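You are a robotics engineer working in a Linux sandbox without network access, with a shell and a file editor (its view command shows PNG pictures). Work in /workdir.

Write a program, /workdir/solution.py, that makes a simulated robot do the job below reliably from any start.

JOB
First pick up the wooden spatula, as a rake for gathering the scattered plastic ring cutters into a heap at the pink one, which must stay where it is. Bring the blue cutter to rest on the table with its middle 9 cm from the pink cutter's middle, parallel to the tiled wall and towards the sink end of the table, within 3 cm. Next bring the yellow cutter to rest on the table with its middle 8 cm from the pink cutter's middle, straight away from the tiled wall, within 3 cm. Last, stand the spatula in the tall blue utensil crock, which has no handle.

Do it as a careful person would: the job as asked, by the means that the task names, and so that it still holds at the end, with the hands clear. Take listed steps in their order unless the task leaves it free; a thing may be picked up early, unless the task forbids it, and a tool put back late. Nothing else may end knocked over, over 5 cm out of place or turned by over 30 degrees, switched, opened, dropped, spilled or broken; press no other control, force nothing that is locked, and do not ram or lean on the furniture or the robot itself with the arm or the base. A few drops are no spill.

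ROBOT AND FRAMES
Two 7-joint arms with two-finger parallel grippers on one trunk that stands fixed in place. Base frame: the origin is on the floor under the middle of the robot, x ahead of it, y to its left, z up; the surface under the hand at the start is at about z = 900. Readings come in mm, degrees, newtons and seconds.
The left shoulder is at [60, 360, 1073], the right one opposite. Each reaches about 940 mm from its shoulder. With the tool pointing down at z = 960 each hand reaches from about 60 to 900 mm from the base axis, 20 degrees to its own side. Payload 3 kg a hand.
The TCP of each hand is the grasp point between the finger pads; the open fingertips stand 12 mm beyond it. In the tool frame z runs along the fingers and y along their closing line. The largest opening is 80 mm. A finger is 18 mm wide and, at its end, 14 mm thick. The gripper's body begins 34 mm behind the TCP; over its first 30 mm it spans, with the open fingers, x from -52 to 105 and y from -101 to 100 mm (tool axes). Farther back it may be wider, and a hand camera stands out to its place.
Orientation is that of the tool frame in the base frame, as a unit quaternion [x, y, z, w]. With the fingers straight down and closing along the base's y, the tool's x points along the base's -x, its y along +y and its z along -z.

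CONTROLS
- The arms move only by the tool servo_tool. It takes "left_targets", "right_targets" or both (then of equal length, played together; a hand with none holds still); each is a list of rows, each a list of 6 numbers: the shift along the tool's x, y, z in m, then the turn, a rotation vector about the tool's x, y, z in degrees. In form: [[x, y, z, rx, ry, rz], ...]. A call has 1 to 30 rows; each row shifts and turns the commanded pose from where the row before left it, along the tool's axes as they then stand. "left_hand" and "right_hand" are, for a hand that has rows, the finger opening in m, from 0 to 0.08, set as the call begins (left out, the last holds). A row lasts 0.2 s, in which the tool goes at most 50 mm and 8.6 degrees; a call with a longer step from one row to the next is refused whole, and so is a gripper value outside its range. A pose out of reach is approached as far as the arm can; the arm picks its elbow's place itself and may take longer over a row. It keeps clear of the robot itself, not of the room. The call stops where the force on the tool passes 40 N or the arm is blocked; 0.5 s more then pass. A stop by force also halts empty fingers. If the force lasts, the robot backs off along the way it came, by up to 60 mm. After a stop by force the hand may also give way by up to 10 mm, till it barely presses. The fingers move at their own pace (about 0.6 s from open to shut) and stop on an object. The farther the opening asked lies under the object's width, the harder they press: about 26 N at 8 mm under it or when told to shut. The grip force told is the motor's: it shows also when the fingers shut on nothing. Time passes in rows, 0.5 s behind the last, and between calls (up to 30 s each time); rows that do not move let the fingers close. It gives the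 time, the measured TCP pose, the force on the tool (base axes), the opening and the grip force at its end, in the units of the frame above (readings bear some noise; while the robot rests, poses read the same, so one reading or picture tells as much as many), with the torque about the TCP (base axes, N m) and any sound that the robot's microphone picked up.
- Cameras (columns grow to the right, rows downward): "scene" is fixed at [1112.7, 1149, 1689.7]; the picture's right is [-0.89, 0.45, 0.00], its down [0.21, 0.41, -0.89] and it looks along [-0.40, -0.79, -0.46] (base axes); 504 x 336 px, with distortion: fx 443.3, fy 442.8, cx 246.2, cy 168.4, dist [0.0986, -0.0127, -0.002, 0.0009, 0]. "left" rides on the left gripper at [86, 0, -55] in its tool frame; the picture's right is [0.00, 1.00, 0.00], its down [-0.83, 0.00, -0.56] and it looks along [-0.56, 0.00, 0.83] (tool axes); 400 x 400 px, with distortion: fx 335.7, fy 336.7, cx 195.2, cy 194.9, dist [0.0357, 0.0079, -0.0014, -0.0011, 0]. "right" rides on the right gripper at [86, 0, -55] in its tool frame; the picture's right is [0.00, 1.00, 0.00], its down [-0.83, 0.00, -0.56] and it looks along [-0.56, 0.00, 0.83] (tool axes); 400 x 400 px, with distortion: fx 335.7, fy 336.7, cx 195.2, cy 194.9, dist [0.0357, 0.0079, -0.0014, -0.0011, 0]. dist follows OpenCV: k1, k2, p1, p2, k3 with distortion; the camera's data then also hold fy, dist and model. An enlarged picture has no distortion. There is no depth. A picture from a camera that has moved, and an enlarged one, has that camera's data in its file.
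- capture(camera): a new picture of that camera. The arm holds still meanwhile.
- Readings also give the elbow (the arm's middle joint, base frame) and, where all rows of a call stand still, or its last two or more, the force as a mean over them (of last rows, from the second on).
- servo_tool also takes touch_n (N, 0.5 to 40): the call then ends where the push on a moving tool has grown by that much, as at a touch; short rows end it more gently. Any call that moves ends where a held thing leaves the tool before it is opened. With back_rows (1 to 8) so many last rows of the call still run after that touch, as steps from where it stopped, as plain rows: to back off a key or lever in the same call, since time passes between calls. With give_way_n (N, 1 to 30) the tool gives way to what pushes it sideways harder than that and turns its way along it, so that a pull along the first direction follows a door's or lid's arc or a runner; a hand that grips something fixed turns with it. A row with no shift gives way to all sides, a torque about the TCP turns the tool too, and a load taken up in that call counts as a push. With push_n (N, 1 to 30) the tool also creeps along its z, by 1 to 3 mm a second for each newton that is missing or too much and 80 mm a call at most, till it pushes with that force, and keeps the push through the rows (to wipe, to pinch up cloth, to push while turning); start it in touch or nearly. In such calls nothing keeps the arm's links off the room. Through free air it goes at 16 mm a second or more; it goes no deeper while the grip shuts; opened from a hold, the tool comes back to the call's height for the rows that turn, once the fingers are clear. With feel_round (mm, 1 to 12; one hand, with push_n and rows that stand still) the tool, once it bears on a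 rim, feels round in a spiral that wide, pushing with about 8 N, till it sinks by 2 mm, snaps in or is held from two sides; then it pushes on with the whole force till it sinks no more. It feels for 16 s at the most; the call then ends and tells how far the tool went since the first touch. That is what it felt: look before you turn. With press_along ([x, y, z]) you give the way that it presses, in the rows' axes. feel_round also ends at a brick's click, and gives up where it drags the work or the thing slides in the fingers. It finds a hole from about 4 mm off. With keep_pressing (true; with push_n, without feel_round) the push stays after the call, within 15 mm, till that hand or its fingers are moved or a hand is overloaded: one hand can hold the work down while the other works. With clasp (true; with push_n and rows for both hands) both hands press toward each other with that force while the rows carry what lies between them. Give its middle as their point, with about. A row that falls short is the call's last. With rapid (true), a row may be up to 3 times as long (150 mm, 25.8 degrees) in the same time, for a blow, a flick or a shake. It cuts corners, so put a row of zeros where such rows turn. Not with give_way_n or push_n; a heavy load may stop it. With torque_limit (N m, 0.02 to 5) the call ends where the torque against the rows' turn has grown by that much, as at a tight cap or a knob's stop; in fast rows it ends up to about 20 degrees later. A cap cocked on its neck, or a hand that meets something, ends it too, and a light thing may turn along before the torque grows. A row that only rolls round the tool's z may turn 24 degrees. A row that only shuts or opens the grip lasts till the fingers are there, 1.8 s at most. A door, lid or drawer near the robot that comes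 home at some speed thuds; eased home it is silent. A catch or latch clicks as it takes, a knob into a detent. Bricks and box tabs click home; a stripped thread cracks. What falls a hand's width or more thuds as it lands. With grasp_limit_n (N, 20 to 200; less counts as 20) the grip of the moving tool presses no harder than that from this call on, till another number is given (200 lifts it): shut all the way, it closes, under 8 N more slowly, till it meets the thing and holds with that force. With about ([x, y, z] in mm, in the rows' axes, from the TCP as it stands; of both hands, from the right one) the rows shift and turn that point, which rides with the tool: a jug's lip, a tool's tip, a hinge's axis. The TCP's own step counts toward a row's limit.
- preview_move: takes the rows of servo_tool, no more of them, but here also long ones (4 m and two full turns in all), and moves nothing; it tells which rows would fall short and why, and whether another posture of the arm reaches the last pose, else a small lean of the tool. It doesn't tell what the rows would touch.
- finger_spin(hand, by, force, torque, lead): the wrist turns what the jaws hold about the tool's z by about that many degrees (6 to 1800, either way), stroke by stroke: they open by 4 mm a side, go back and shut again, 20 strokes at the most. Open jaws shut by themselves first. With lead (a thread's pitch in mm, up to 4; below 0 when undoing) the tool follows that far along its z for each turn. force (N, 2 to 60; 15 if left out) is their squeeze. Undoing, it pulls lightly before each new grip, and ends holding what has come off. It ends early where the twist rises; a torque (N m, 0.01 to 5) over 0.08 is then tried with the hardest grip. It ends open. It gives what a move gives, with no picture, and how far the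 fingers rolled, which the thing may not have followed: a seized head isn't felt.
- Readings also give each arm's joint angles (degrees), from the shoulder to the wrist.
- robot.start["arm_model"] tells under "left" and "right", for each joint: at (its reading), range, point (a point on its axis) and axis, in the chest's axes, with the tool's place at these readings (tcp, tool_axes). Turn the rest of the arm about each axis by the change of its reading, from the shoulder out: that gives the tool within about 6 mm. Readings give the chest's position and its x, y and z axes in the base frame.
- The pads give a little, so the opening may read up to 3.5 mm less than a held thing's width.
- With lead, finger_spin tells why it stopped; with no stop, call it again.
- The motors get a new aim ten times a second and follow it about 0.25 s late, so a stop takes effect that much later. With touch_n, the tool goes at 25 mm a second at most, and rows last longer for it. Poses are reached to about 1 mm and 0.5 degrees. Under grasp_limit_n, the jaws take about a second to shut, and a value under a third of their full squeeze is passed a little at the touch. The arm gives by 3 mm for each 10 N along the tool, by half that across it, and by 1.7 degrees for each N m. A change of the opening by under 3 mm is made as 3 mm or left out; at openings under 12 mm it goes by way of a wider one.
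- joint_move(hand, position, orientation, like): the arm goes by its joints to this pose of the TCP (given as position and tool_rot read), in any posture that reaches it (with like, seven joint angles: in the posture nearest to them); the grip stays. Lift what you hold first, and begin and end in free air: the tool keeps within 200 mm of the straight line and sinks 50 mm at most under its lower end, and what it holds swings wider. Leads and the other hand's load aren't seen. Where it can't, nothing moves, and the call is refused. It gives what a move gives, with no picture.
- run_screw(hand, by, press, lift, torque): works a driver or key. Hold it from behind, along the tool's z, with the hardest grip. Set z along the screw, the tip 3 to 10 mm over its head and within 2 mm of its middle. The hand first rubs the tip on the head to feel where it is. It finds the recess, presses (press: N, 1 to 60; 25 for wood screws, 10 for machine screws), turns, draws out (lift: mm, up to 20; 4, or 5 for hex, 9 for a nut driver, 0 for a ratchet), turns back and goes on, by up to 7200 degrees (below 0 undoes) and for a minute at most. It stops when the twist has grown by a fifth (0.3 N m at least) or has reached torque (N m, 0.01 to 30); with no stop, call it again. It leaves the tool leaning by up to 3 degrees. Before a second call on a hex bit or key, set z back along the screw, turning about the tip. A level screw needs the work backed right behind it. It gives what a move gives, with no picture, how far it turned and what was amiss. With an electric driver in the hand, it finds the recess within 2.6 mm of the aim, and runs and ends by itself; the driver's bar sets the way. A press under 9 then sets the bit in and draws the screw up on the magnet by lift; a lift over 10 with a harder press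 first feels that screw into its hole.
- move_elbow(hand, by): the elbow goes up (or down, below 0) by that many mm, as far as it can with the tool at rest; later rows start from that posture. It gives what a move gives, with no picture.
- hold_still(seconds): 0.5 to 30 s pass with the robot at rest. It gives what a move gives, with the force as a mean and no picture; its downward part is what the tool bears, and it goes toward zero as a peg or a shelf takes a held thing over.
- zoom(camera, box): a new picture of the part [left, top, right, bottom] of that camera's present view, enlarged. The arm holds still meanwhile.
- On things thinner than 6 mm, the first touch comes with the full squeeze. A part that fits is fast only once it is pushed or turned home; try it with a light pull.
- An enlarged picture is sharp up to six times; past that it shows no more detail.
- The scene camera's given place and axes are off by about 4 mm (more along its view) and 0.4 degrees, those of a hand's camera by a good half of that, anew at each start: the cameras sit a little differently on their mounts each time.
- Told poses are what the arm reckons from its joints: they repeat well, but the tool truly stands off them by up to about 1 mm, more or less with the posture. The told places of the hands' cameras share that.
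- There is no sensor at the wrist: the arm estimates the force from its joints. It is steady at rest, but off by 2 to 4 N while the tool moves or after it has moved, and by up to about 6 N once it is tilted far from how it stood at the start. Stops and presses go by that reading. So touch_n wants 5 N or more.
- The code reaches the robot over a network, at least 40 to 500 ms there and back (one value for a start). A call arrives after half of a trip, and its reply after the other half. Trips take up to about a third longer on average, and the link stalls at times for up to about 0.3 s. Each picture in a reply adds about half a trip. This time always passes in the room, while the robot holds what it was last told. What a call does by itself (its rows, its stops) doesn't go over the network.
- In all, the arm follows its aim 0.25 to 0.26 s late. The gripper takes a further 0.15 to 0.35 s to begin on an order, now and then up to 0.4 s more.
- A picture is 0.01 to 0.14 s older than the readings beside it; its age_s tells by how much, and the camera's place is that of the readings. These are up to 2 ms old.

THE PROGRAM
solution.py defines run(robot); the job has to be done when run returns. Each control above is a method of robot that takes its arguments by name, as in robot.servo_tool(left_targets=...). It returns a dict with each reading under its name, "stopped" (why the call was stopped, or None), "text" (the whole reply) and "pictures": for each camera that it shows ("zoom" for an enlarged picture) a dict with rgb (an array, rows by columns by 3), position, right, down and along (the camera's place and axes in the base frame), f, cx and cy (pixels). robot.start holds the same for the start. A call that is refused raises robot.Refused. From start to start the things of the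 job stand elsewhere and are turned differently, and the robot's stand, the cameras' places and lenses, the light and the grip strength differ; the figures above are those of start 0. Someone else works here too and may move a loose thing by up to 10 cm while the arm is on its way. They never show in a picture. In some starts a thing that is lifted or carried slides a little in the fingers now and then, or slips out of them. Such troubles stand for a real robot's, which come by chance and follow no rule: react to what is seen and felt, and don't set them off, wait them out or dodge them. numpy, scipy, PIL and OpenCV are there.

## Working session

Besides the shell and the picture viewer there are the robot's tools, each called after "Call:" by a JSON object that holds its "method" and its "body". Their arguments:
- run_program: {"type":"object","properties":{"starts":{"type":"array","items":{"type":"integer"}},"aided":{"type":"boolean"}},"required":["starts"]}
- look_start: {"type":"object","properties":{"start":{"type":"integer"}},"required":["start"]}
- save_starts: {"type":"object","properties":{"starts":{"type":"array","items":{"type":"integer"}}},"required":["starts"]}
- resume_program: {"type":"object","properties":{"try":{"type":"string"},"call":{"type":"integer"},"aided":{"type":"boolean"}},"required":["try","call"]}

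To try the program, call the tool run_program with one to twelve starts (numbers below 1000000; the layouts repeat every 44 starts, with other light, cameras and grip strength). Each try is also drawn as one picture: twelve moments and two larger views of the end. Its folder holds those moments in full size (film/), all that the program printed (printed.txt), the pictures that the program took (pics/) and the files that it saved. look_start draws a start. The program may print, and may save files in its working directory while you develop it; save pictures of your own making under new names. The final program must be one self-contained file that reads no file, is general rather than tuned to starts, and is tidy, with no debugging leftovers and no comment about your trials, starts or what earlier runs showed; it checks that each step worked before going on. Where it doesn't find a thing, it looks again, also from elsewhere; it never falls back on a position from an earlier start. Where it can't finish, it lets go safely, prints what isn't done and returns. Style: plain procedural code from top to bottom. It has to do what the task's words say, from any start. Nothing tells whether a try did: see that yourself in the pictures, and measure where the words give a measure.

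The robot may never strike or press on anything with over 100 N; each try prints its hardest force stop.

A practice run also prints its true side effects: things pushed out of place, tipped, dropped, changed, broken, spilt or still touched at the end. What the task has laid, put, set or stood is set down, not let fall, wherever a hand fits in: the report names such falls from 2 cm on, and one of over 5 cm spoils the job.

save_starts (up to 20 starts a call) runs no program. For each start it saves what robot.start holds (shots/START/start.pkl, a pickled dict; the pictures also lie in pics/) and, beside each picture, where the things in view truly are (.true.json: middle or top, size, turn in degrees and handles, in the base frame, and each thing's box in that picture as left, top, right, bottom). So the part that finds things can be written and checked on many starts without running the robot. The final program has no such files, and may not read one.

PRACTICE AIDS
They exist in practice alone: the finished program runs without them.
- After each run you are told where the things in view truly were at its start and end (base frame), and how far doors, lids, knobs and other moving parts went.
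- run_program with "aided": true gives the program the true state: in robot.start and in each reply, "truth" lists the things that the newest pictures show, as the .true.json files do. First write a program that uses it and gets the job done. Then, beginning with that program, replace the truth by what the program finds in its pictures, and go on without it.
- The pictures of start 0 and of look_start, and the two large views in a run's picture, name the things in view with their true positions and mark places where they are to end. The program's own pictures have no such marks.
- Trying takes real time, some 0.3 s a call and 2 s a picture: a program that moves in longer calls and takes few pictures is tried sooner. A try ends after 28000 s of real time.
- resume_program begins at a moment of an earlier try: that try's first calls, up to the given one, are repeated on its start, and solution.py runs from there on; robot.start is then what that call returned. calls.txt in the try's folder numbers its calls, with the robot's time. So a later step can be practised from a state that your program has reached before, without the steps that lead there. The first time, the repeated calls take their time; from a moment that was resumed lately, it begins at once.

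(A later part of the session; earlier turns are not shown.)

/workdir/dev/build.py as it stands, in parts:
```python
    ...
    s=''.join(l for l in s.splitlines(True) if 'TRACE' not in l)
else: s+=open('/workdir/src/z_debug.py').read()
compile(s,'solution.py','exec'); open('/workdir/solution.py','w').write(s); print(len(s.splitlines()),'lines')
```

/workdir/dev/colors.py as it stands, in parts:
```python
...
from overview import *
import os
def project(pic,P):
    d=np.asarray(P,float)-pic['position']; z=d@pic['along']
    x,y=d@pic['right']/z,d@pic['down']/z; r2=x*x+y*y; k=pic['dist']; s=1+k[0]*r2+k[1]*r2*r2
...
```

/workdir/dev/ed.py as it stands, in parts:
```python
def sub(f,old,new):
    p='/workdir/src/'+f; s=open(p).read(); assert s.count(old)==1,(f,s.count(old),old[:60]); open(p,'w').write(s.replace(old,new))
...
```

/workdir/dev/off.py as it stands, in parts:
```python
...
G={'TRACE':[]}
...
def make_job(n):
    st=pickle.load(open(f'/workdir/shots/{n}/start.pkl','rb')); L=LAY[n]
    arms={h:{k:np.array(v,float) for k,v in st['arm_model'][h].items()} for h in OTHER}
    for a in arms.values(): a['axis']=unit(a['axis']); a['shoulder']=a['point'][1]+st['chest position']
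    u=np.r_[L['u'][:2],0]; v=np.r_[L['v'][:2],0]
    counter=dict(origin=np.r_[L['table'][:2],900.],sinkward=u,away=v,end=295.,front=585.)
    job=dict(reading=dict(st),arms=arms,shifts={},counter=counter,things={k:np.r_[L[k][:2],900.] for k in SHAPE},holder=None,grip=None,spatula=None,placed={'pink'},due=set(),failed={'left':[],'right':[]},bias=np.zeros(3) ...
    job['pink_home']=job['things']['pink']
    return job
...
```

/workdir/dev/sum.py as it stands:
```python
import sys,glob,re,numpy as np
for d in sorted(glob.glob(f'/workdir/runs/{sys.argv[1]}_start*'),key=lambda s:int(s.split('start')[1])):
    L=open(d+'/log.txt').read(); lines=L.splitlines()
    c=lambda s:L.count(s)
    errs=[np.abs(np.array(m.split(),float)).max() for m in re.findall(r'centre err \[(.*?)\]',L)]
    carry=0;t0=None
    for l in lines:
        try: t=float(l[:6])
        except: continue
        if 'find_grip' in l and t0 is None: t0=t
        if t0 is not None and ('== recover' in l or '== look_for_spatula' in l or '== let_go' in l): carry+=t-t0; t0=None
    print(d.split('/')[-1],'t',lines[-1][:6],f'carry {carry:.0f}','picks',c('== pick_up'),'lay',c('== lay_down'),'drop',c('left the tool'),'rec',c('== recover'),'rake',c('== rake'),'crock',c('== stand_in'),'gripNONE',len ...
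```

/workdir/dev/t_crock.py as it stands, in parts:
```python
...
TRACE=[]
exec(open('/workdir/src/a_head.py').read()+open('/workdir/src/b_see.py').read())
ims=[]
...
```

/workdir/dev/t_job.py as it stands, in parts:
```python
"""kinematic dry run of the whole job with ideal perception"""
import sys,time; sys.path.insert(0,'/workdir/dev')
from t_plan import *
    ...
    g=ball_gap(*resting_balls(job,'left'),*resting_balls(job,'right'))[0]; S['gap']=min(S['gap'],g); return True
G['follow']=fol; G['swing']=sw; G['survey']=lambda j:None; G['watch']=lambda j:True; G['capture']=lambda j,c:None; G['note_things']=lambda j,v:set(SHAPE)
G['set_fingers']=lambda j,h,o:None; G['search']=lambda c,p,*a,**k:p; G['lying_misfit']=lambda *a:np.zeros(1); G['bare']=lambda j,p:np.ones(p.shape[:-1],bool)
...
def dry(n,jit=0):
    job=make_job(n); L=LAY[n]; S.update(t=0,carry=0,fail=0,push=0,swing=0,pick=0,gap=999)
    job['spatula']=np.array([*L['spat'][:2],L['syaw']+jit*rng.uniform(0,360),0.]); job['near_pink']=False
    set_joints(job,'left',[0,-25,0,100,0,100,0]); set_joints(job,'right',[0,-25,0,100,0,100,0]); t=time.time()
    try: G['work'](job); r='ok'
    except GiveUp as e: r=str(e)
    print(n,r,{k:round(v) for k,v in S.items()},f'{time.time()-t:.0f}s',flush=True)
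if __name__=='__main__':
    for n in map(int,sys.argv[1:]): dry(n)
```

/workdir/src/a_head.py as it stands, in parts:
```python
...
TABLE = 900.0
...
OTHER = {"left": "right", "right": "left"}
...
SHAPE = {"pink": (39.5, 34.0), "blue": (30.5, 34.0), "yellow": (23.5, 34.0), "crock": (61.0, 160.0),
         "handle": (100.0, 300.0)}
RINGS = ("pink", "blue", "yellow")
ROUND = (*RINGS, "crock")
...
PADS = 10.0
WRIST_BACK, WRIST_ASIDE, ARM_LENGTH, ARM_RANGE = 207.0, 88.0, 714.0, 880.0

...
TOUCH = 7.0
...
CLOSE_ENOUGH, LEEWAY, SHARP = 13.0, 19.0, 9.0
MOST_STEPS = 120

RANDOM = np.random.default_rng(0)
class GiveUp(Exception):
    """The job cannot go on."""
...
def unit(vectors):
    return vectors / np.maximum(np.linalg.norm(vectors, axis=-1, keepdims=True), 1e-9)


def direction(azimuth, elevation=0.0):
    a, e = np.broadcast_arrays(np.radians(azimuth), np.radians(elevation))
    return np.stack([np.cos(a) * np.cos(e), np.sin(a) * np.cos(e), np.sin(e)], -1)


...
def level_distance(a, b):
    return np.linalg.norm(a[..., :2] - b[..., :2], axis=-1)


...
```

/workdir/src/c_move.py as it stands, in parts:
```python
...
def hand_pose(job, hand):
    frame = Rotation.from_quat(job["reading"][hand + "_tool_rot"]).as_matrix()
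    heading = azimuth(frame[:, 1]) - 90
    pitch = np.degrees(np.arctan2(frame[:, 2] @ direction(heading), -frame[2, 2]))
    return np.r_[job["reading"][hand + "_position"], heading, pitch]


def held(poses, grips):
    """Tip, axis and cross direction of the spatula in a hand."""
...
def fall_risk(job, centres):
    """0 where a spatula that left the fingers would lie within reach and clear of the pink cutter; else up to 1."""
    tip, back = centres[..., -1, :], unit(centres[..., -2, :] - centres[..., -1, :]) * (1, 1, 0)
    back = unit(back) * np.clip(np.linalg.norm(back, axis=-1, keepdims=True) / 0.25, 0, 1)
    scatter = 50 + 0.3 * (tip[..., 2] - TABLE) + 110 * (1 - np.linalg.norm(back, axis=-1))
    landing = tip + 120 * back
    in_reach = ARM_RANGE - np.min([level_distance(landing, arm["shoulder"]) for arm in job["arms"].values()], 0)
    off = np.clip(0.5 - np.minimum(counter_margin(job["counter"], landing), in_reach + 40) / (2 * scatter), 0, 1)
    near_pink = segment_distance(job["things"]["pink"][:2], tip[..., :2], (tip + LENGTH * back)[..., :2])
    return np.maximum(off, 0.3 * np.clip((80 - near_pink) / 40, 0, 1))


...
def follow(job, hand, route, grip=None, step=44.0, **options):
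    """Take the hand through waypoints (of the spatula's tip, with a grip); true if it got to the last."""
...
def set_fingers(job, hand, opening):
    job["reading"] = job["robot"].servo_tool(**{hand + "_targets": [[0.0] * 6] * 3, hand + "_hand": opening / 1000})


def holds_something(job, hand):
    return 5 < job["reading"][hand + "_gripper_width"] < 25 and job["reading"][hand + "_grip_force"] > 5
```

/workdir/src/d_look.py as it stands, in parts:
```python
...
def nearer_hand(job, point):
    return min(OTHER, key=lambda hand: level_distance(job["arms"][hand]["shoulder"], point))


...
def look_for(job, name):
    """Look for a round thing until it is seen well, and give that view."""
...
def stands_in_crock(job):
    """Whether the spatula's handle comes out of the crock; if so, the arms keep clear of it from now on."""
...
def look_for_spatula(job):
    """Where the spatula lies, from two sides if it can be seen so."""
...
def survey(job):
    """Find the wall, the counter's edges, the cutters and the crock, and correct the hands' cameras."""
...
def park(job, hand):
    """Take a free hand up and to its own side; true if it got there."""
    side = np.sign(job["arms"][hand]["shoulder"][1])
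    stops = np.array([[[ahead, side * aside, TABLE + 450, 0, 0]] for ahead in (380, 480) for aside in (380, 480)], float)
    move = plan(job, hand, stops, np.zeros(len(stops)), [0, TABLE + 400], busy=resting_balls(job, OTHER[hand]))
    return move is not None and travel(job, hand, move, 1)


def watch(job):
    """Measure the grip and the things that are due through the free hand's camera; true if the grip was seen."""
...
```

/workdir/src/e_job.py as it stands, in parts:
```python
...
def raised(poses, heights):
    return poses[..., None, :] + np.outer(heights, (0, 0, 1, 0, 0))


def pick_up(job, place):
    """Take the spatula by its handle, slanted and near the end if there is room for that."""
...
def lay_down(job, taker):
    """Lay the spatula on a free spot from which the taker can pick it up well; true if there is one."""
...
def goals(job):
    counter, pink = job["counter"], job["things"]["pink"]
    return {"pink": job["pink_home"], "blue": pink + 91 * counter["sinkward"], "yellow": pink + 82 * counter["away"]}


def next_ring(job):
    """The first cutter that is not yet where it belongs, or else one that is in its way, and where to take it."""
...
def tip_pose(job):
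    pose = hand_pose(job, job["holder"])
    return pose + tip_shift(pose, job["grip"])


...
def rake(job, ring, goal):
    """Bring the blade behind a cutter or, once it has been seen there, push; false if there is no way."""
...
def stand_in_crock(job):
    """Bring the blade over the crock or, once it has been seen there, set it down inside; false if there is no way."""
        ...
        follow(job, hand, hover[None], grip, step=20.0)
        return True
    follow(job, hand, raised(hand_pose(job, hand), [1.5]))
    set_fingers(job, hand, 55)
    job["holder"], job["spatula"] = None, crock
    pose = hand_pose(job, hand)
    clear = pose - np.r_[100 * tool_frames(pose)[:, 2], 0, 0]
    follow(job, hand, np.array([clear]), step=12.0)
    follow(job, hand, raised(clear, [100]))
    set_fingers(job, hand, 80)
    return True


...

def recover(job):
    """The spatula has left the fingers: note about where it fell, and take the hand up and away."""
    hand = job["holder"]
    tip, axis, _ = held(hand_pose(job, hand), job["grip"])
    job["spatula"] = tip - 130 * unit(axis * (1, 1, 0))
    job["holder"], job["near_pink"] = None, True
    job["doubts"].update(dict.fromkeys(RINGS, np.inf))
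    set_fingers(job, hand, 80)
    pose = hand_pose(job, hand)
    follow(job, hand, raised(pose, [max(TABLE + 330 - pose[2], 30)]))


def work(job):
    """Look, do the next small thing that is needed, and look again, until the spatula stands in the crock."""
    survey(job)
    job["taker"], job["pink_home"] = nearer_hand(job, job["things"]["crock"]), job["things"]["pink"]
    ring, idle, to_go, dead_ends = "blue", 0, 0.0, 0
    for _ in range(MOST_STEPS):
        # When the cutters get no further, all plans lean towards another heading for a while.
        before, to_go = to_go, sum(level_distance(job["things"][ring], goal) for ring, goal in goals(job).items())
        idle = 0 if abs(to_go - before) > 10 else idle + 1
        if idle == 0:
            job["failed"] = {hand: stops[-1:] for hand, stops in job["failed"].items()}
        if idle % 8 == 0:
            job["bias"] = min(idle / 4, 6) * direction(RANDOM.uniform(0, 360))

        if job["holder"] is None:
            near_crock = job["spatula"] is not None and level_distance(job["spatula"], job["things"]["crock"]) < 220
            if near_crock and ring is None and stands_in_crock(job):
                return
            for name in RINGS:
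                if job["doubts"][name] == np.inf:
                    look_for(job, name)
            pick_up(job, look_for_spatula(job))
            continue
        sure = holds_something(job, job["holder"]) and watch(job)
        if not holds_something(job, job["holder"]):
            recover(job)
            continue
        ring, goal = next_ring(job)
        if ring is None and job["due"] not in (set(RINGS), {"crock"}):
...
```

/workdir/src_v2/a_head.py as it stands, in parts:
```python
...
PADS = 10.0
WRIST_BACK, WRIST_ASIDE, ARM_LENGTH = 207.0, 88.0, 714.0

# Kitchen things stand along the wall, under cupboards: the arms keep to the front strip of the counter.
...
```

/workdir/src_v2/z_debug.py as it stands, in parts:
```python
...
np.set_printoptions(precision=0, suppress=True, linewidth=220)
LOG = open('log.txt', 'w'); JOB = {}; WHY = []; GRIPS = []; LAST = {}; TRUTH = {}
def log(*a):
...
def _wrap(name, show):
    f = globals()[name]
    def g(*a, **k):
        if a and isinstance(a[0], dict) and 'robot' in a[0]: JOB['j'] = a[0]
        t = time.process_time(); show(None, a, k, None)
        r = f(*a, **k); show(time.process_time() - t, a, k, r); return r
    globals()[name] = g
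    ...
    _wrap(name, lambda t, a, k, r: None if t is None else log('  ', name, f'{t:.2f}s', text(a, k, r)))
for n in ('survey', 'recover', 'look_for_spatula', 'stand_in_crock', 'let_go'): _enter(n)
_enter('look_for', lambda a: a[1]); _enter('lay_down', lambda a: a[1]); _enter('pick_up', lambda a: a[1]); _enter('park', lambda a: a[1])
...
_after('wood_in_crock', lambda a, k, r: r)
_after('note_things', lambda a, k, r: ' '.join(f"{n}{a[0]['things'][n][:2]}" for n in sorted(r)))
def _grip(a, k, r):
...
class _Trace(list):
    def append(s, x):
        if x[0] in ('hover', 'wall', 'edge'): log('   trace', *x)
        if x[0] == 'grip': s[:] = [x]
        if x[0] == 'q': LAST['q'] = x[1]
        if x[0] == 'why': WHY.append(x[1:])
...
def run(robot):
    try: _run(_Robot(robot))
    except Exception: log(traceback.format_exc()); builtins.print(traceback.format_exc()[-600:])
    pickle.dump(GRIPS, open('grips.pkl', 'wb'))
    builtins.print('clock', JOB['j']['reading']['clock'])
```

```bash
cd /workdir; cat > /tmp/e2.py <<'EOF'
import sys; sys.path.insert(0,'/workdir/dev')
from ed import *
sub('e_job.py','''    follow(job, hand, raised(clear, [100]))
    set_fingers(job, hand, 80)
    return True
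''','''    follow(job, hand, raised(clear, [110]))
    set_fingers(job, hand, 80)
    stands_in_crock(job)
    return True
''')
p='/workdir/src/e_job.py'; s=open(p).read()
s=s[:s.index('def recover(job):')]+'''def recover(job):
    """The spatula has left the fingers: take the hand up and away, and see what the fall has done."""
    hand = job["holder"]
    tip, axis, _ = held(hand_pose(job, hand), job["grip"])
    job["spatula"] = tip - 130 * unit(axis * (1, 1, 0))
    job["holder"], job["near_pink"] = None, True
    job["doubts"].update(dict.fromkeys(RINGS, np.inf))
    set_fingers(job, hand, 80)
    pose = hand_pose(job, hand)
    follow(job, hand, raised(pose, [max(TABLE + 380 - pose[2], 30)]))
    if level_distance(tip, job["things"]["crock"]) > 150 or not stands_in_crock(job):
        for ring in RINGS:
            look_for(job, ring)


def first_hand(job):
    """The hand on the crock's side, unless a cutter lies too far from it."""
    hand = nearer_hand(job, job["things"]["crock"])
    farthest = max(RINGS, key=lambda ring: level_distance(job["things"][ring], job["arms"][hand]["shoulder"]))
    if level_distance(job["things"][farthest], job["arms"][hand]["shoulder"]) > FIRST:
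        return nearer_hand(job, job["things"][farthest])
    return hand


def work(job):
    """Look, do the next small thing that is needed, and look again, until the spatula stands in the crock."""
    survey(job)
    job["taker"], job["pink_home"] = first_hand(job), job["things"]["pink"]
    idle, to_go, dead_ends = 0, 0.0, 0
    for _ in range(MOST_STEPS):
        if "handle" in job["things"]:
            return

        # When the cutters get no further, all plans lean towards another heading for a while.
        before, to_go = to_go, sum(level_distance(job["things"][ring], goal) for ring, goal in goals(job).items())
        idle = 0 if abs(to_go - before) > 10 else idle + 1
        if idle == 0:
            job["failed"] = {hand: stops[-1:] for hand, stops in job["failed"].items()}
        if idle % 8 == 0:
            job["bias"] = min(idle / 4, 6) * direction(RANDOM.uniform(0, 360))

        if job["holder"] is None:
            pick_up(job, look_for_spatula(job))
            continue
        sure = holds_something(job, job["holder"]) and watch(job)
        if not holds_something(job, job["holder"]):
            recover(job)
            continue
        ring, goal = next_ring(job)
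        if ring is None and job["due"] not in (set(RINGS), {"crock"}):
            job["due"] = set(RINGS)
            continue
        if sure and abs(job["grip"][2]) < 35 and (rake(job, ring, goal) if ring else stand_in_crock(job)):
            continue
        dead_ends = dead_ends + 1 if idle > 2 else 1
        taker = nearer_hand(job, job["things"][ring or "crock"])
        if not lay_down(job, OTHER[taker] if dead_ends % 3 == 0 else taker):
            raise GiveUp("there is no way on with this grip, and no room to lay the spatula down")
    raise GiveUp("too many steps were needed")


def let_go(job):
    """Put down the spatula if a hand still has it: on a free spot, or else where it is."""
    hand = job["holder"]
    for _ in range(3):
        if job["holder"] is not None and holds_something(job, hand):
            lay_down(job, hand)
    if job["holder"] is not None:
        if holds_something(job, hand):
            follow(job, hand, raised(hand_pose(job, hand), [TABLE - tip_pose(job)[2]]), step=5.0, touch_n=TOUCH)
        set_fingers(job, hand, 80)
        job["holder"] = None
        follow(job, hand, raised(hand_pose(job, hand), [120]))


def report(job):
    """Print what is done and what is not."""
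    if job["pink_home"] is None:
        print("Not done: the cutters are not gathered.")
    else:
        for ring, goal in goals(job).items():
            off = level_distance(job["things"][ring], goal)
            print(f"{'Done' if off <= 30 else 'Not done'}: the {ring} cutter is {off:.0f} mm from its place.")
    print("Done: the spatula stands in the crock." if "handle" in job["things"]
          else "Not done: the spatula does not stand in the crock.")


def run(robot):
    arms = {hand: {key: np.array(value, float) for key, value in robot.start["arm_model"][hand].items()}
            for hand in OTHER}
    for arm in arms.values():
        arm["axis"], arm["shoulder"] = unit(arm["axis"]), arm["point"][1] + robot.start["chest position"]
    job = {"robot": robot, "reading": robot.start, "arms": arms, "shifts": {}, "counter": None, "survey": [],
           "things": {}, "doubts": dict.fromkeys(ROUND, np.inf), "due": set(), "placed": {"pink"},
           "pink_home": None, "near_pink": False, "spatula": None, "taker": None, "holder": None, "grip": None,
           "failed": {hand: [] for hand in OTHER}, "bias": np.zeros(3)}
    try:
        work(job)
        for ring in RINGS:
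            look_for(job, ring)
    except (GiveUp, robot.Refused) as trouble:
        print(f"Stopped: {trouble}.")
        let_go(job)
    for hand in OTHER:
        park(job, hand)
    report(job)
'''
open(p,'w').write(s)
sub('a_head.py','MOST_STEPS = 120','MOST_STEPS = 120\nFIRST = 860')
sub('z_debug.py',"for n in ('survey', 'recover',","for n in ('survey', 'stands_in_crock', 'recover',")
sub('z_debug.py','''' '.join(f"{n}{a[0]['things'][n][:2]}" for n in sorted(r)))''','''' '.join(f"{n}{'' if n in r else '?'}{a[0]['things'][n][:2]}~{a[0]['doubts'][n]:.0f}" + (f"e{level_distance(a[0]['things'][n], np.array(TRUTH[NAMES[n]]['centre'])):.0f}" if NAMES[n] in TRUTH else '') for n in ROUND if n in a[0]['things'] and (n in r or NAMES[n] in TRUTH)))
NAMES = dict(pink='large dough cutter', blue='round dough cutter', yellow='small dough cutter', crock='utensil crock')
def _round(a, k, r):
    T = TRUTH.get(NAMES[a[1]]); x = [x for x in ROUNDS if x[2] is r[0]]; ROUNDS.clear()
    if T and x and len(a[0]) == 1 and JOB['j']['shifts']:
        s = a[0][0]['position'] - r[0]; SEEN.append((JOB['j']['reading']['clock'], a[1], *(r[0] - T['centre'])[:2], r[1], x[0][3], np.linalg.norm(s), s[2]))
_wrap('find_round', lambda t, a, k, r: None if t is None else _round(a, k, r))''')
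sub('z_debug.py',"TRUTH = {}","TRUTH = {}; ROUNDS = []; SEEN = []")
sub('z_debug.py',"        if x[0] == 'q':","        if x[0] == 'round': ROUNDS.append(x)\n        if x[0] == 'q':")
sub('z_debug.py',"    pickle.dump(GRIPS, open('grips.pkl', 'wb'))","    pickle.dump(GRIPS, open('grips.pkl', 'wb')); pickle.dump(SEEN, open('seen.pkl', 'wb'))")
EOF
python3 /tmp/e2.py
sed -i "s/for k in SHAPE},holder=None/for k in ROUND},doubts=dict.fromkeys(ROUND,0.),holder=None/" dev/off.py
python3 - <<'EOF'
s=open('/workdir/dev/t_job.py').read()
s=s.replace("G['note_things']=lambda j,v:set(SHAPE)","G['note_things']=lambda j,v,t=0:set(ROUND); G['wood_in_crock']=lambda v,c:True; G['capture']=lambda j,c:{'position':np.zeros(3)}")
s=s.replace("    for n in map(int,sys.argv[1:]): dry(n)","""    import os
    G['FIRST']=float(os.environ.get('FIRST',860))
    for n in map(int,sys.argv[1:]): dry(n)""")
open('/workdir/dev/t_job.py','w').write(s)
EOF
nproc; python3 dev/build.py; for F in 700 2000; do (FIRST=$F OMP_NUM_THREADS=1 python3 dev/t_job.py $(seq 0 19) > /tmp/first$F.txt 2>&1 &) ; done; sleep 240; paste <(cut -c1-95 /tmp/first700.txt | tr -d "'{}:,") <(tr -d "'{}:," < /tmp/first2000.txt)
```

```text
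2
1444 lines
0 ok t 103 carry 74 fail 0 push 11 swing 17 pick 2 gap 48 13s	0 ok t 77 carry 61 fail 0 push 7 swing 13 pick 1 gap 69 10s
1 ok t 99 carry 66 fail 0 push 7 swing 16 pick 2 gap 53 10s	1 ok t 74 carry 57 fail 0 push 8 swing 12 pick 1 gap 92 9s
2 ok t 94 carry 64 fail 0 push 7 swing 15 pick 2 gap 74 10s	2 ok t 73 carry 56 fail 0 push 7 swing 11 pick 1 gap 52 9s
3 ok t 101 carry 72 fail 0 push 9 swing 16 pick 2 gap 58 11s	3 ok t 94 carry 77 fail 0 push 9 swing 14 pick 1 gap 68 9s
4 ok t 95 carry 65 fail 0 push 7 swing 17 pick 2 gap 54 11s	4 ok t 84 carry 64 fail 0 push 7 swing 12 pick 1 gap 46 7s
5 ok t 83 carry 67 fail 0 push 7 swing 11 pick 1 gap 65 9s	5 ok t 81 carry 64 fail 0 push 8 swing 11 pick 1 gap 70 9s
6 ok t 94 carry 79 fail 0 push 12 swing 14 pick 1 gap 59 11s	6 ok t 94 carry 76 fail 0 push 10 swing 14 pick 1 gap 53 10s
7 ok t 73 carry 57 fail 0 push 7 swing 11 pick 1 gap 83 8s	7 ok t 81 carry 62 fail 0 push 8 swing 11 pick 1 gap 59 8s
8 ok t 123 carry 105 fail 0 push 13 swing 19 pick 1 gap 66 12s	8 ok t 156 carry 104 fail 0 push 11 swing 28 pick 4 gap 55 16s
9 ok t 107 carry 79 fail 0 push 8 swing 16 pick 2 gap 78 9s	9 ok t 83 carry 68 fail 0 push 7 swing 13 pick 1 gap 60 7s
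10 ok t 86 carry 70 fail 0 push 8 swing 11 pick 1 gap 40 8s	10 ok t 76 carry 61 fail 0 push 8 swing 11 pick 1 gap 40 6s
11 ok t 120 carry 91 fail 0 push 10 swing 20 pick 2 gap 72 12s	11 ok t 85 carry 68 fail 0 push 8 swing 14 pick 1 gap 54 7s
12 ok t 105 carry 78 fail 0 push 11 swing 17 pick 2 gap 23 13s	12 ok t 84 carry 67 fail 0 push 9 swing 14 pick 1 gap 52 7s
13 ok t 97 carry 67 fail 0 push 11 swing 17 pick 2 gap 62 11s	13 ok t 102 carry 85 fail 0 push 14 swing 14 pick 1 gap 48 11s
14 ok t 91 carry 61 fail 0 push 8 swing 16 pick 2 gap 42 9s	14 ok t 93 carry 76 fail 0 push 11 swing 14 pick 1 gap 42 10s
15 ok t 71 carry 55 fail 0 push 8 swing 10 pick 1 gap 46 6s	15 ok t 78 carry 62 fail 0 push 8 swing 11 pick 1 gap 46 8s
16 ok t 95 carry 66 fail 0 push 8 swing 15 pick 2 gap 48 8s	16 ok t 96 carry 80 fail 0 push 11 swing 14 pick 1 gap 61 10s
17 ok t 102 carry 73 fail 0 push 8 swing 16 pick 2 gap 47 8s	17 ok t 78 carry 61 fail 0 push 8 swing 12 pick 1 gap 82 5s
	18 ok t 108 carry 92 fail 0 push 11 swing 16 pick 1 gap 65 10s
	19 ok t 83 carry 67 fail 0 push 7 swing 14 pick 1 gap 48 7s
```

```bash
cd /workdir; python3 - <<'EOF'
import sys; sys.path.insert(0,'/workdir/dev')
from ed import *
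sub('a_head.py','\nFIRST = 860','')
sub('a_head.py','WRIST_BACK, WRIST_ASIDE, ARM_LENGTH, ARM_RANGE = 207.0, 88.0, 714.0, 880.0','WRIST_BACK, WRIST_ASIDE, ARM_LENGTH = 207.0, 88.0, 714.0\nGRASP_RANGE, RAKE_RANGE = 920.0, 865.0')
sub('c_move.py','in_reach = ARM_RANGE -','in_reach = GRASP_RANGE -')
sub('c_move.py','in_reach + 40)','in_reach)')
sub('e_job.py','> FIRST:','> RAKE_RANGE:')
EOF
sed -i "s/G\['FIRST'\]=float(os.environ.get('FIRST',860))/pass/" dev/t_job.py; python3 dev/build.py
```

```text
1444 lines
```

Call:
{"method": "run_program", "body": {"starts": [1,2,6,7,11,12,13,14,16,17,18,19], "aided": true}}

```text
start 1: the program ran to its end; ended at 178 s after 109 calls; force stops 0; side effects: none; picture: runs/018_start1/film.png
truly, at the start (base frame, mm): wooden spatula middle [621.0, 214.0, 906.0], turned 49.0 degrees; round dough cutter middle [404.0, -101.0, 917.0], turned -126.0 degrees; table right end top [834.0, -353.0, 900.0], turned -135.0 degrees; small dough cutter middle [492.0, -283.0, 917.0], turned -159.0 degrees; table front strip top [986.0, 428.0, 900.0], turned -135.0 degrees; utensil crock middle [910.0, 263.0, 980.0], turned 170.0 degrees
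truly, at the end (base frame, mm): wooden spatula middle [880.0, 293.0, 1046.0], turned -45.0 degrees; round dough cutter middle [608.0, -165.0, 917.0], turned -124.0 degrees; table right end top [834.0, -353.0, 900.0], turned -135.0 degrees; small dough cutter middle [614.0, -47.0, 917.0], turned -157.0 degrees; table front strip top [986.0, 428.0, 900.0], turned -135.0 degrees; utensil crock middle [910.0, 263.0, 980.0], turned 170.0 degrees
truly, parts that move: kettle lid turns from 0 (shut) to 82 (open) degrees: -0 at the start, -0 to -0 on the way, -0 at the end; pan cupboard door turns from 0 (shut) to 108 (open) degrees: 0 at the start, 0 to 0 on the way, 0 at the end
Done: the pink cutter is 1 mm from its place.
Done: the blue cutter is 2 mm from its place.
Done: the yellow cutter is 5 mm from its place.
Done: the spatula stands in the crock.
clock 178.3

start 2: the program ran to its end; ended at 196 s after 116 calls; force stops 0; side effects: none; picture: runs/018_start2/film.png
truly, at the start (base frame, mm): wooden spatula middle [655.0, 245.0, 906.0], turned -135.0 degrees; round dough cutter middle [528.0, -52.0, 917.0], turned -36.0 degrees; table right end top [870.0, -247.0, 900.0], turned -135.0 degrees; small dough cutter middle [571.0, -214.0, 917.0], turned 131.0 degrees; table front strip top [1022.0, 534.0, 900.0], turned -135.0 degrees; utensil crock middle [773.0, 169.0, 980.0], turned -37.0 degrees
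truly, at the end (base frame, mm): wooden spatula middle [759.0, 211.0, 1048.0], turned -74.0 degrees; round dough cutter middle [636.0, -57.0, 917.0], turned -34.0 degrees; table right end top [870.0, -247.0, 900.0], turned -135.0 degrees; small dough cutter middle [643.0, 66.0, 917.0], turned 130.0 degrees; utensil crock middle [773.0, 169.0, 980.0], turned -37.0 degrees
truly, parts that move: kettle lid turns from 0 (shut) to 82 (open) degrees: -0 at the start, -0 to -0 on the way, -0 at the end; right table cupboard door turns from 0 (shut) to 108 (open) degrees: 0 at the start, 0 to 0 on the way, 0 at the end
Done: the pink cutter is 2 mm from its place.
Done: the blue cutter is 5 mm from its place.
Done: the yellow cutter is 7 mm from its place.
Done: the spatula stands in the crock.
clock 195.6

start 6: the program ran to its end; ended at 346 s after 205 calls; force stops 0; side effects: none; picture: runs/018_start6/film.png
truly, at the start (base frame, mm): wooden spatula middle [620.0, 62.0, 906.0], turned 126.0 degrees; round dough cutter middle [415.0, -93.0, 917.0], turned 41.0 degrees; table right end top [834.0, -283.0, 900.0], turned -135.0 degrees; small dough cutter middle [564.0, -378.0, 917.0], turned 56.0 degrees; table front strip top [986.0, 499.0, 900.0], turned -135.0 degrees; utensil crock middle [829.0, 243.0, 980.0], turned 137.0 degrees
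truly, at the end (base frame, mm): wooden spatula middle [810.0, 206.0, 1044.0], turned 61.0 degrees; round dough cutter middle [513.0, -166.0, 917.0], turned 41.0 degrees; table right end top [834.0, -283.0, 900.0], turned -135.0 degrees; small dough cutter middle [520.0, -46.0, 917.0], turned 50.0 degrees; utensil crock middle [829.0, 243.0, 980.0], turned 137.0 degrees
truly, parts that move: kettle switch turns from 0 (shut) to 14 (open) degrees: 0 at the start, 0 to 0 on the way, 0 at the end; kettle lid turns from 0 (shut) to 82 (open) degrees: -0 at the start, -0 to -0 on the way, -0 at the end
Done: the pink cutter is 3 mm from its place.
Done: the blue cutter is 5 mm from its place.
Done: the yellow cutter is 6 mm from its place.
Done: the spatula stands in the crock.
clock 345.8

start 7: the program ran to its end; ended at 282 s after 170 calls; force stops 0; side effects: none; picture: runs/018_start7/film.png
truly, at the start (base frame, mm): wooden spatula middle [423.0, -17.0, 906.0], turned 79.0 degrees; round dough cutter middle [395.0, -241.0, 917.0], turned 158.0 degrees; table right end top [790.0, -310.0, 900.0], turned -90.0 degrees; small dough cutter middle [522.0, -392.0, 917.0], turned -112.0 degrees; utensil crock middle [292.0, 399.0, 980.0], turned 49.0 degrees; large dough cutter middle [531.0, -190.0, 917.0], turned -90.0 degrees
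truly, at the end (base frame, mm): wooden spatula middle [316.0, 376.0, 1036.0], turned 136.0 degrees; round dough cutter middle [525.0, -271.0, 917.0], turned 158.0 degrees; table right end top [790.0, -310.0, 900.0], turned -90.0 degrees; small dough cutter middle [446.0, -198.0, 917.0], turned -113.0 degrees; utensil crock middle [292.0, 399.0, 980.0], turned 49.0 degrees
truly, parts that move: kettle switch turns from 0 (shut) to 14 (open) degrees: 0 at the start, 0 to 0 on the way, 0 at the end
Done: the pink cutter is 4 mm from its place.
Done: the blue cutter is 13 mm from its place.
Done: the yellow cutter is 9 mm from its place.
Done: the spatula stands in the crock.
clock 282.1

start 11: the program ran to its end; ended at 226 s after 123 calls; force stops 0; side effects: none; picture: runs/018_start11/film.png
truly, at the start (base frame, mm): wooden spatula middle [670.0, 190.0, 906.0], turned 93.0 degrees; round dough cutter middle [488.0, 8.0, 917.0], turned -134.0 degrees; table right end top [834.0, -283.0, 900.0], turned -135.0 degrees; small dough cutter middle [622.0, -234.0, 917.0], turned -141.0 degrees; table front strip top [986.0, 499.0, 900.0], turned -135.0 degrees; utensil crock middle [842.0, 334.0, 980.0], turned -109.0 degrees
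truly, at the end (base frame, mm): wooden spatula middle [816.0, 371.0, 1048.0], turned -59.0 degrees; round dough cutter middle [711.0, -49.0, 917.0], turned -121.0 degrees; table right end top [834.0, -283.0, 900.0], turned -135.0 degrees; small dough cutter middle [711.0, 65.0, 917.0], turned -154.0 degrees; utensil crock middle [842.0, 334.0, 980.0], turned -109.0 degrees
truly, parts that move: kettle switch turns from 0 (shut) to 14 (open) degrees: 0 at the start, 0 to 0 on the way, 0 at the end; kettle lid turns from 0 (shut) to 82 (open) degrees: -0 at the start, -0 to -0 on the way, -0 at the end
Done: the pink cutter is 1 mm from its place.
Done: the blue cutter is 4 mm from its place.
Done: the yellow cutter is 12 mm from its place.
Done: the spatula stands in the crock.
clock 226.1

start 12: the program ran to its end; ended at 236 s after 138 calls; force stops 0; side effects: none; picture: runs/018_start12/film.png
truly, at the start (base frame, mm): wooden spatula middle [636.0, 107.0, 906.0], turned 61.0 degrees; round dough cutter middle [378.0, -5.0, 917.0], turned 43.0 degrees; table right end top [834.0, -283.0, 900.0], turned -135.0 degrees; small dough cutter middle [504.0, -278.0, 917.0], turned 56.0 degrees; table front strip top [986.0, 499.0, 900.0], turned -135.0 degrees; utensil crock middle [854.0, 325.0, 980.0], turned 68.0 degrees; mug middle [795.0, -350.0, 947.0], turned 165.0 degrees; sponge middle [704.0, -449.0, 916.0]
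truly, at the end (base frame, mm): wooden spatula middle [896.0, 301.0, 1054.0], turned 149.0 degrees; round dough cutter middle [666.0, -78.0, 917.0], turned 42.0 degrees; table right end top [834.0, -283.0, 900.0], turned -135.0 degrees; small dough cutter middle [675.0, 42.0, 917.0], turned 60.0 degrees; utensil crock middle [854.0, 325.0, 980.0], turned 68.0 degrees
truly, parts that move: kettle switch turns from 0 (shut) to 14 (open) degrees: 0 at the start, 0 to 0 on the way, 0 at the end; pan cupboard door turns from 0 (shut) to 108 (open) degrees: 0 at the start, 0 to 0 on the way, 0 at the end; kettle lid turns from 0 (shut) to 82 (open) degrees: -0 at the start, -0 to -0 on the way, -0 at the end
Done: the pink cutter is 3 mm from its place.
Done: the blue cutter is 7 mm from its place.
Done: the yellow cutter is 4 mm from its place.
Done: the spatula stands in the crock.
clock 235.5

start 13: the program ran to its end; ended at 218 s after 128 calls; force stops 0; side effects: cutter large was pushed out of place; picture: runs/018_start13/film.png
truly, at the start (base frame, mm): wooden spatula middle [579.0, 36.0, 906.0], turned -133.0 degrees; round dough cutter middle [382.0, -99.0, 917.0], turned 111.0 degrees; table right end top [834.0, -283.0, 900.0], turned -135.0 degrees; small dough cutter middle [537.0, -346.0, 917.0], turned 113.0 degrees; utensil crock middle [803.0, 290.0, 980.0], turned -118.0 degrees; large dough cutter middle [566.0, -160.0, 917.0], turned -135.0 degrees; mug middle [796.0, -350.0, 947.0], turned 165.0 degrees; sponge middle [704.0, -449.0, 916.0]; kettle lid middle [919.0, -517.0, 1115.0], turned to -0.0 degrees (shut 0.0, open 82.0); kettle switch middle [830.0, -451.0, 938.0], turned to 0.0 degrees (shut 0.0, open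 14.0)
truly, at the end (base frame, mm): wooden spatula middle [702.0, -360.0, 906.0], turned 135.0 degrees; round dough cutter middle [505.0, -223.0, 917.0], turned 113.0 degrees; table right end top [834.0, -283.0, 900.0], turned -135.0 degrees; small dough cutter middle [524.0, -361.0, 917.0], turned 100.0 degrees; utensil crock middle [803.0, 290.0, 980.0], turned -118.0 degrees; large dough cutter middle [585.0, -345.0, 917.0], turned -158.0 degrees
truly, parts that move: kettle lid turns from 0 (shut) to 82 (open) degrees: -0 at the start, -0 to -0 on the way, -0 at the end; kettle switch turns from 0 (shut) to 14 (open) degrees: 0 at the start, 0 to 0 on the way, 0 at the end
Stopped: neither hand can get at the spatula.
Done: the pink cutter is 3 mm from its place.
Not done: the blue cutter is 186 mm from its place.
Not done: the yellow cutter is 74 mm from its place.
Not done: the spatula does not stand in the crock.
clock 217.4

start 14: the program ran to its end; ended at 195 s after 120 calls; force stops 0; side effects: none; picture: runs/018_start14/film.png
truly, at the start (base frame, mm): wooden spatula middle [586.0, 168.0, 906.0], turned -158.0 degrees; round dough cutter middle [407.0, 48.0, 917.0], turned 58.0 degrees; table right end top [834.0, -283.0, 900.0], turned -135.0 degrees; small dough cutter middle [448.0, -242.0, 917.0], turned 145.0 degrees; table front strip top [986.0, 499.0, 900.0], turned -135.0 degrees; utensil crock middle [841.0, 278.0, 980.0], turned -15.0 degrees; large dough cutter middle [609.0, -95.0, 917.0], turned -135.0 degrees
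truly, at the end (base frame, mm): wooden spatula middle [834.0, 316.0, 1042.0], turned -75.0 degrees; round dough cutter middle [540.0, -151.0, 917.0], turned 56.0 degrees; table right end top [834.0, -283.0, 900.0], turned -135.0 degrees; small dough cutter middle [543.0, -36.0, 917.0], turned 146.0 degrees; utensil crock middle [841.0, 278.0, 980.0], turned -15.0 degrees
truly, parts that move: kettle switch turns from 0 (shut) to 14 (open) degrees: 0 at the start, 0 to 0 on the way, 0 at the end; kettle lid turns from 0 (shut) to 82 (open) degrees: -0 at the start, -0 to -0 on the way, -0 at the end
Done: the pink cutter is 1 mm from its place.
Done: the blue cutter is 9 mm from its place.
Done: the yellow cutter is 8 mm from its place.
Done: the spatula stands in the crock.
clock 195.3

start 16: the program ran to its end; ended at 150 s after 98 calls; force stops 0; side effects: none; picture: runs/018_start16/film.png
truly, at the start (base frame, mm): wooden spatula middle [705.0, 247.0, 906.0], turned -174.0 degrees; round dough cutter middle [507.0, 73.0, 917.0], turned -58.0 degrees; table right end top [870.0, -247.0, 900.0], turned -135.0 degrees; small dough cutter middle [571.0, -225.0, 917.0], turned -124.0 degrees; utensil crock middle [866.0, 424.0, 980.0], turned 12.0 degrees
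truly, at the end (base frame, mm): wooden spatula middle [843.0, 466.0, 1057.0], turned -62.0 degrees; round dough cutter middle [669.0, -71.0, 917.0], turned -74.0 degrees; table right end top [870.0, -247.0, 900.0], turned -135.0 degrees; small dough cutter middle [674.0, 52.0, 917.0], turned -118.0 degrees; utensil crock middle [866.0, 424.0, 980.0], turned 12.0 degrees
truly, parts that move: kettle switch turns from 0 (shut) to 14 (open) degrees: 0 at the start, 0 to 0 on the way, 0 at the end
Done: the pink cutter is 1 mm from its place.
Done: the blue cutter is 2 mm from its place.
Done: the yellow cutter is 3 mm from its place.
Done: the spatula stands in the crock.
clock 150.1

start 17: the program ran to its end; ended at 233 s after 128 calls; force stops 1, the hardest at 40 N; side effects: none; picture: runs/018_start17/film.png
truly, at the start (base frame, mm): wooden spatula middle [373.0, 106.0, 906.0], turned 62.0 degrees; round dough cutter middle [378.0, -190.0, 917.0], turned -95.0 degrees; table right end top [840.0, -60.0, 900.0], turned -90.0 degrees; small dough cutter middle [637.0, -305.0, 917.0], turned -21.0 degrees; utensil crock middle [365.0, 474.0, 980.0], turned 127.0 degrees; large dough cutter middle [579.0, -138.0, 917.0], turned -90.0 degrees
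truly, at the end (base frame, mm): wooden spatula middle [377.0, 436.0, 1042.0], turned 106.0 degrees; round dough cutter middle [577.0, -228.0, 917.0], turned -99.0 degrees; table right end top [840.0, -60.0, 900.0], turned -90.0 degrees; small dough cutter middle [495.0, -141.0, 917.0], turned 0.0 degrees; utensil crock middle [365.0, 474.0, 980.0], turned 127.0 degrees
truly, parts that move: kettle switch turns from 0 (shut) to 14 (open) degrees: 0 at the start, 0 to 0 on the way, 0 at the end; pan cupboard door turns from 0 (shut) to 108 (open) degrees: 0 at the start, 0 to 0 on the way, 0 at the end
Done: the pink cutter is 1 mm from its place.
Done: the blue cutter is 5 mm from its place.
Done: the yellow cutter is 3 mm from its place.
Done: the spatula stands in the crock.
clock 232.5

start 18: the program ran to its end; ended at 1748 s after 1154 calls; force stops 2, the hardest at 40 N; side effects: none; picture: runs/018_start18/film.png
truly, at the start (base frame, mm): wooden spatula middle [552.0, 141.0, 906.0], turned -135.0 degrees; round dough cutter middle [506.0, -63.0, 917.0], turned -55.0 degrees; table right end top [834.0, -283.0, 900.0], turned -135.0 degrees; small dough cutter middle [593.0, -378.0, 917.0], turned 36.0 degrees; table front strip top [986.0, 499.0, 900.0], turned -135.0 degrees; utensil crock middle [696.0, 82.0, 980.0], turned 176.0 degrees; large dough cutter middle [615.0, -144.0, 917.0], turned -135.0 degrees; sponge middle [704.0, -449.0, 916.0]
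truly, at the end (base frame, mm): wooden spatula middle [564.0, -60.0, 906.0], turned 0.0 degrees; round dough cutter middle [549.0, -200.0, 917.0], turned -43.0 degrees; table right end top [834.0, -283.0, 900.0], turned -135.0 degrees; small dough cutter middle [593.0, -378.0, 917.0], turned 36.0 degrees; utensil crock middle [696.0, 82.0, 980.0], turned 176.0 degrees
truly, parts that move: kettle switch turns from 0 (shut) to 14 (open) degrees: 0 at the start, 0 to 0 on the way, 0 at the end; kettle lid turns from 0 (shut) to 82 (open) degrees: -0 at the start, -0 to -0 on the way, -0 at the end; pan cupboard door turns from 0 (shut) to 108 (open) degrees: 0 at the start, 0 to 0 on the way, 0 at the end
Stopped: too many steps were needed.
Done: the pink cutter is 1 mm from its place.
Done: the blue cutter is 13 mm from its place.
Not done: the yellow cutter is 295 mm from its place.
Not done: the spatula does not stand in the crock.
clock 1748.0

start 19: the program ran to its end; ended at 128 s after 85 calls; force stops 0; side effects: wooden spatula on the floor; picture: runs/018_start19/film.png
truly, at the start (base frame, mm): wooden spatula middle [747.0, 206.0, 906.0], turned 23.0 degrees; round dough cutter middle [585.0, 16.0, 917.0], turned 145.0 degrees; table right end top [834.0, -283.0, 900.0], turned -135.0 degrees; small dough cutter middle [599.0, -244.0, 917.0], turned -155.0 degrees; table front strip top [986.0, 499.0, 900.0], turned -135.0 degrees; utensil crock middle [951.0, 398.0, 980.0], turned 18.0 degrees
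truly, at the end (base frame, mm): round dough cutter middle [654.0, -94.0, 917.0], turned 147.0 degrees; table right end top [834.0, -283.0, 900.0], turned -135.0 degrees; small dough cutter middle [550.0, -76.0, 917.0], turned -155.0 degrees; table front strip top [986.0, 499.0, 900.0], turned -135.0 degrees; utensil crock middle [951.0, 398.0, 980.0], turned 18.0 degrees
truly, parts that move: kettle lid turns from 0 (shut) to 82 (open) degrees: -0 at the start, -0 to -0 on the way, -0 at the end; kettle switch turns from 0 (shut) to 14 (open) degrees: 0 at the start, 0 to 0 on the way, 0 at the end
Stopped: the spatula is not to be seen on the counter.
Done: the pink cutter is 2 mm from its place.
Done: the blue cutter is 9 mm from its place.
Not done: the yellow cutter is 145 mm from its place.
Not done: the spatula does not stand in the crock.
clock 128.0
```

```bash
cd /workdir; python3 dev/sum.py 018; python3 dev/tl.py 018_start13 40; echo; python3 dev/tl.py 018_start19 40
```

```text
018_start1 t  178.3 carry 0 picks 1 lay 0 drop 0 rec 0 rake 12 crock 2 gripNONE 0 planNONE 0 FAIL 0 err [3. 7.] 
018_start2 t  195.6 carry 0 picks 1 lay 0 drop 0 rec 0 rake 14 crock 2 gripNONE 0 planNONE 0 FAIL 1 err [3. 6.] 
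018_start6 t  345.8 carry 70 picks 5 lay 1 drop 1 rec 0 rake 18 crock 2 gripNONE 1 planNONE 1 FAIL 2 err [ 3. 58.] 
018_start7 t  282.1 carry 86 picks 2 lay 1 drop 0 rec 0 rake 12 crock 2 gripNONE 8 planNONE 0 FAIL 1 err [2. 4.] 
018_start11 t  226.1 carry 0 picks 1 lay 0 drop 0 rec 0 rake 17 crock 2 gripNONE 0 planNONE 0 FAIL 0 err [5. 8.] 
018_start12 t  235.5 carry 0 picks 2 lay 0 drop 0 rec 0 rake 17 crock 2 gripNONE 0 planNONE 0 FAIL 0 err [ 3. 12.] 
018_start13 t  217.4 carry 133 picks 2 lay 12 drop 1 rec 1 rake 17 crock 0 gripNONE 8 planNONE 3 FAIL 11 err [2. 6.] 
018_start14 t  195.3 carry 0 picks 1 lay 0 drop 0 rec 0 rake 16 crock 3 gripNONE 0 planNONE 0 FAIL 0 err [2. 7.] 
018_start16 t  150.1 carry 0 picks 1 lay 0 drop 0 rec 0 rake 11 crock 2 gripNONE 0 planNONE 0 FAIL 0 err [3. 5.] 
018_start17 t  232.5 carry 58 picks 2 lay 1 drop 0 rec 0 rake 12 crock 2 gripNONE 2 planNONE 1 FAIL 0 err [2. 8.] 
018_start18 t 1748.0 carry 646 picks 64 lay 51 drop 0 rec 0 rake 55 crock 0 gripNONE 5 planNONE 50 FAIL 1 err [2. 5.] 
018_start19 t  128.0 carry 55 picks 1 lay 0 drop 1 rec 1 rake 8 crock 0 gripNONE 0 planNONE 0 FAIL 0 err [4. 7.] 
~l[526 101 1131 -50 4] S[546., -298., -97., 0] Pr3 Pl1 S[578., 37., -132., 0] 
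44 pick_up [578 37 -132 0] Pl7 Pr6 ~r[386 -48 1153 12 17] ~l[644 108 1020 48 -30] L[643 108 954 48 -30] L[643 108 909 48 -30]touch L[644 109 916 48 -30] L[644 109 991 48 -30] G[241 59 2] 
65 rake blue at [386 -100] off 170 Pl4 Pr7 ~r[383 -174 1146 88 13] ~l[471 83 1082 43 -1] G[243 59 -9] 
72 rake blue at [382 -101] off 172 Pl2 L[313 -61 952 44 -1] L[313 -61 907 44 -1] L[367 -117 907 44 -1] G[243 59 -12] 
80 rake blue at [435 -148] off 102 Pl2 L[421 -166 907 41 -1] G[243 57 -12] Pr9 ~r[577 -205 1152 -222 16] G[243 57 -5] 
87 rake blue at [488 -203] off 29 Pl5 L[445 -181 907 35 -3] G[245 57 -6] 
90 rake yellow at [539 -347] off 244 Pl20 Pr7 ~r[473 -353 1144 10 11] L[444 -181 975 35 -3] ~l[572 -289 1191 -120 85] L[510 -397 952 -120 85] G[245 75 3] 
104 rake yellow at [521 -361] off 256 PlNONE 
104 lay_down right Pl41 Pr11 ~r[356 -97 1152 47 16] L[547 -334 975 -120 85] REFUSED joint_move it found no way there; nothing moved ~l[572 -289 1215 -120 85]FAIL L[572 -289 1215 -120 85] G![245 75 3] Pr10 ~r[476 -350 1153 12 17] G[246 75 6] 
114 rake yellow at [521 -361] off 50 
114 lay_down right Pl10 Pr6 ~r[298 -66 1151 2 17] L[548 -332 975 -120 85] REFUSED joint_move it found no way there; nothing moved ~l[572 -289 1218 -120 84]FAIL L[572 -289 1218 -120 84] G![246 75 6] Pr8 ~r[477 -349 1154 12 18] G[245 75 6] 
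124 rake yellow at [521 -361] off 50 
124 lay_down right Pl12 Pr6 ~r[377 -226 1250 27 15] REFUSED joint_move it found no way there; nothing moved ~l[572 -289 1219 -120 84]FAIL L[572 -289 1219 -120 84] G![247 74 2] Pr16 ~r[478 -343 1171 16 28] G[247 75 6] 
132 rake yellow at [521 -361] off 50 
132 lay_down right Pl25 Pr7 ~r[298 -67 1152 2 16] REFUSED joint_move it found no way there; nothing moved ~l[572 -289 1219 -120 85]FAIL L[572 -289 1219 -120 85] G![247 75 6] Pr8 ~r[477 -349 1154 12 18] G[245 75 6] 
142 rake yellow at [521 -361] off 50 
142 lay_down right Pl27 Pr7 ~r[376 -220 1258 29 20] REFUSED joint_move it found no way there; nothing moved ~l[572 -289 1218 -120 85]FAIL L[572 -289 1218 -120 85] G![256 77 -23] Pr15 ~r[547 -385 1224 -262 -0] G[243 74 -4] 
152 rake yellow at [523 -363] off 50 
152 lay_down left Pl7 Pr9 ~r[349 -288 1271 54 28] REFUSED joint_move it found no way there; nothing moved ~l[572 -289 1218 -120 85]FAIL L[572 -289 1218 -120 85] G![240 75 -4] Pr16 ~r[378 -424 1257 28 20] G[243 75 6] 
159 rake yellow at [521 -363] off 50 
159 lay_down right Pl26 Pr4 REFUSED joint_move it found no way there; nothing moved ~l[572 -289 1219 -120 84]FAIL L[572 -289 1219 -120 84] G[241 75 6] 
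163 rake yellow at [521 -363] off 50 
163 lay_down right Pl37 Pr7 ~r[368 -113 1247 36 14] REFUSED joint_move it found no way there; nothing moved ~l[572 -289 1218 -120 85]FAIL L[572 -289 1218 -120 85] G![241 75 6] Pr12 ~r[476 -351 1154 12 18] G[244 75 6] 
171 rake yellow at [521 -361] off 49 
171 lay_down left Pl9 Pr7 ~r[377 -122 1257 28 20] REFUSED joint_move it found no way there; nothing moved ~l[572 -289 1218 -120 85]FAIL L[572 -289 1218 -120 85] G![244 75 6] Pr13 ~r[458 -406 1166 40 25] G[243 75 7] 
180 rake yellow at [520 -363] off 51 
180 lay_down right Pl40 Pr5 REFUSED joint_move it found no way there; nothing moved ~l[572 -289 1218 -120 85]FAIL L[572 -289 1218 -120 85] G[244 76 7] 
183 rake yellow at [519 -363] off 51 
183 lay_down right Pl42 Pr9 ~r[383 -233 1260 21 22] REFUSED joint_move it found no way there; nothing moved ~l[572 -289 1218 -120 85]FAIL L[572 -289 1218 -120 85] G[240 74 4] Pr8 ~r[511 -392 1228 62 2] G[239 73 -1] 
193 rake yellow at [523 -362] off 49 
193 lay_down left Pl8 Pr8 ~l[640 -187 1097 -63 44]DROP 
198 recover L[640 -187 1280 -63 45] 
202 look_for Pr2 
202 look_for blue Pr2 
202 look_for yellow Pr2 
202 look_for_spatula Pr2 S[704., -360., 135., -0] Pr15 ~r[467 -222 1168 -30 26] S[703., -360., 135., -1] 
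211 pick_up [703 -360 135 -1] PlNONE PrNONE 
211 let_go 
211 park left Pl4 ~l[480 380 1350 -0 -0] 
215 park right Pr5 ~r[479 -380 1350 -0 -0]

~l[658 170 1019 -159 -40] L[658 170 954 -159 -40] L[658 170 909 -159 -40]touch L[659 169 916 -159 -40] L[659 170 991 -158 -40] G[230 51 -6] 
53 rake blue at [586 15] off 136 Pl4 Pr8 ~r[615 -180 1250 -249 15] ~l[394 -9 1076 -150 -9] G[237 48 4] 
59 rake blue at [584 17] off 137 Pl2 L[563 93 952 -149 -12] L[563 93 907 -149 -12] L[594 42 907 -149 -12] G[234 49 4] 
66 rake blue at [613 -25] off 87 Pl2 L[626 -4 907 -150 -11] G[234 50 4] 
69 rake blue at [644 -74] off 29 Pl3 L[644 -25 907 -154 -10] G[233 51 4] 
72 rake yellow at [598 -244] off 275 Pl7 Pr10 ~r[511 -379 1252 66 17] L[645 -22 975 -154 -10] ~l[608 -278 1215 -74 51] L[610 -286 952 -74 51] G[237 45 4] 
80 rake yellow at [598 -246] off 277 Pl3 L[610 -287 952 -74 45] L[610 -287 907 -74 45] L[580 -184 907 -74 45] G[236 44 2] Pr15 ~r[301 -170 1265 -0 24] G[236 48 14] 
92 rake yellow at [571 -153] off 199 Pl1 L[582 -195 952 -75 48] L[582 -195 907 -75 48] L[555 -95 907 -75 48] G[236 46 14] 
99 rake yellow at [549 -75] off 150 Pl3 Pr19 ~r[551 -279 1335 -264 7] L[557 -101 975 -75 48] ~l[471 -170 1201 -114 28]DROP 
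107 recover L[471 -170 1280 -114 28] 
110 look_for Pr4 
110 look_for blue Pr4 
110 look_for yellow Pr4 
110 look_for_spatula Pr6 ~r[414 -297 1217 65 -6] Pr2 Pr2 Pl5 ~l[610 92 1136 -57 7] Pl5 ~l[738 236 1140 -21 9] Pl6 ~l[838 371 1155 1 18] Pl8 ~l[842 567 1178 -2 31] 
123 let_go 
123 park left Pl3 ~l[480 480 1350 0 -0] 
126 park right Pr2 ~r[380 -480 1350 -0 -0]
```

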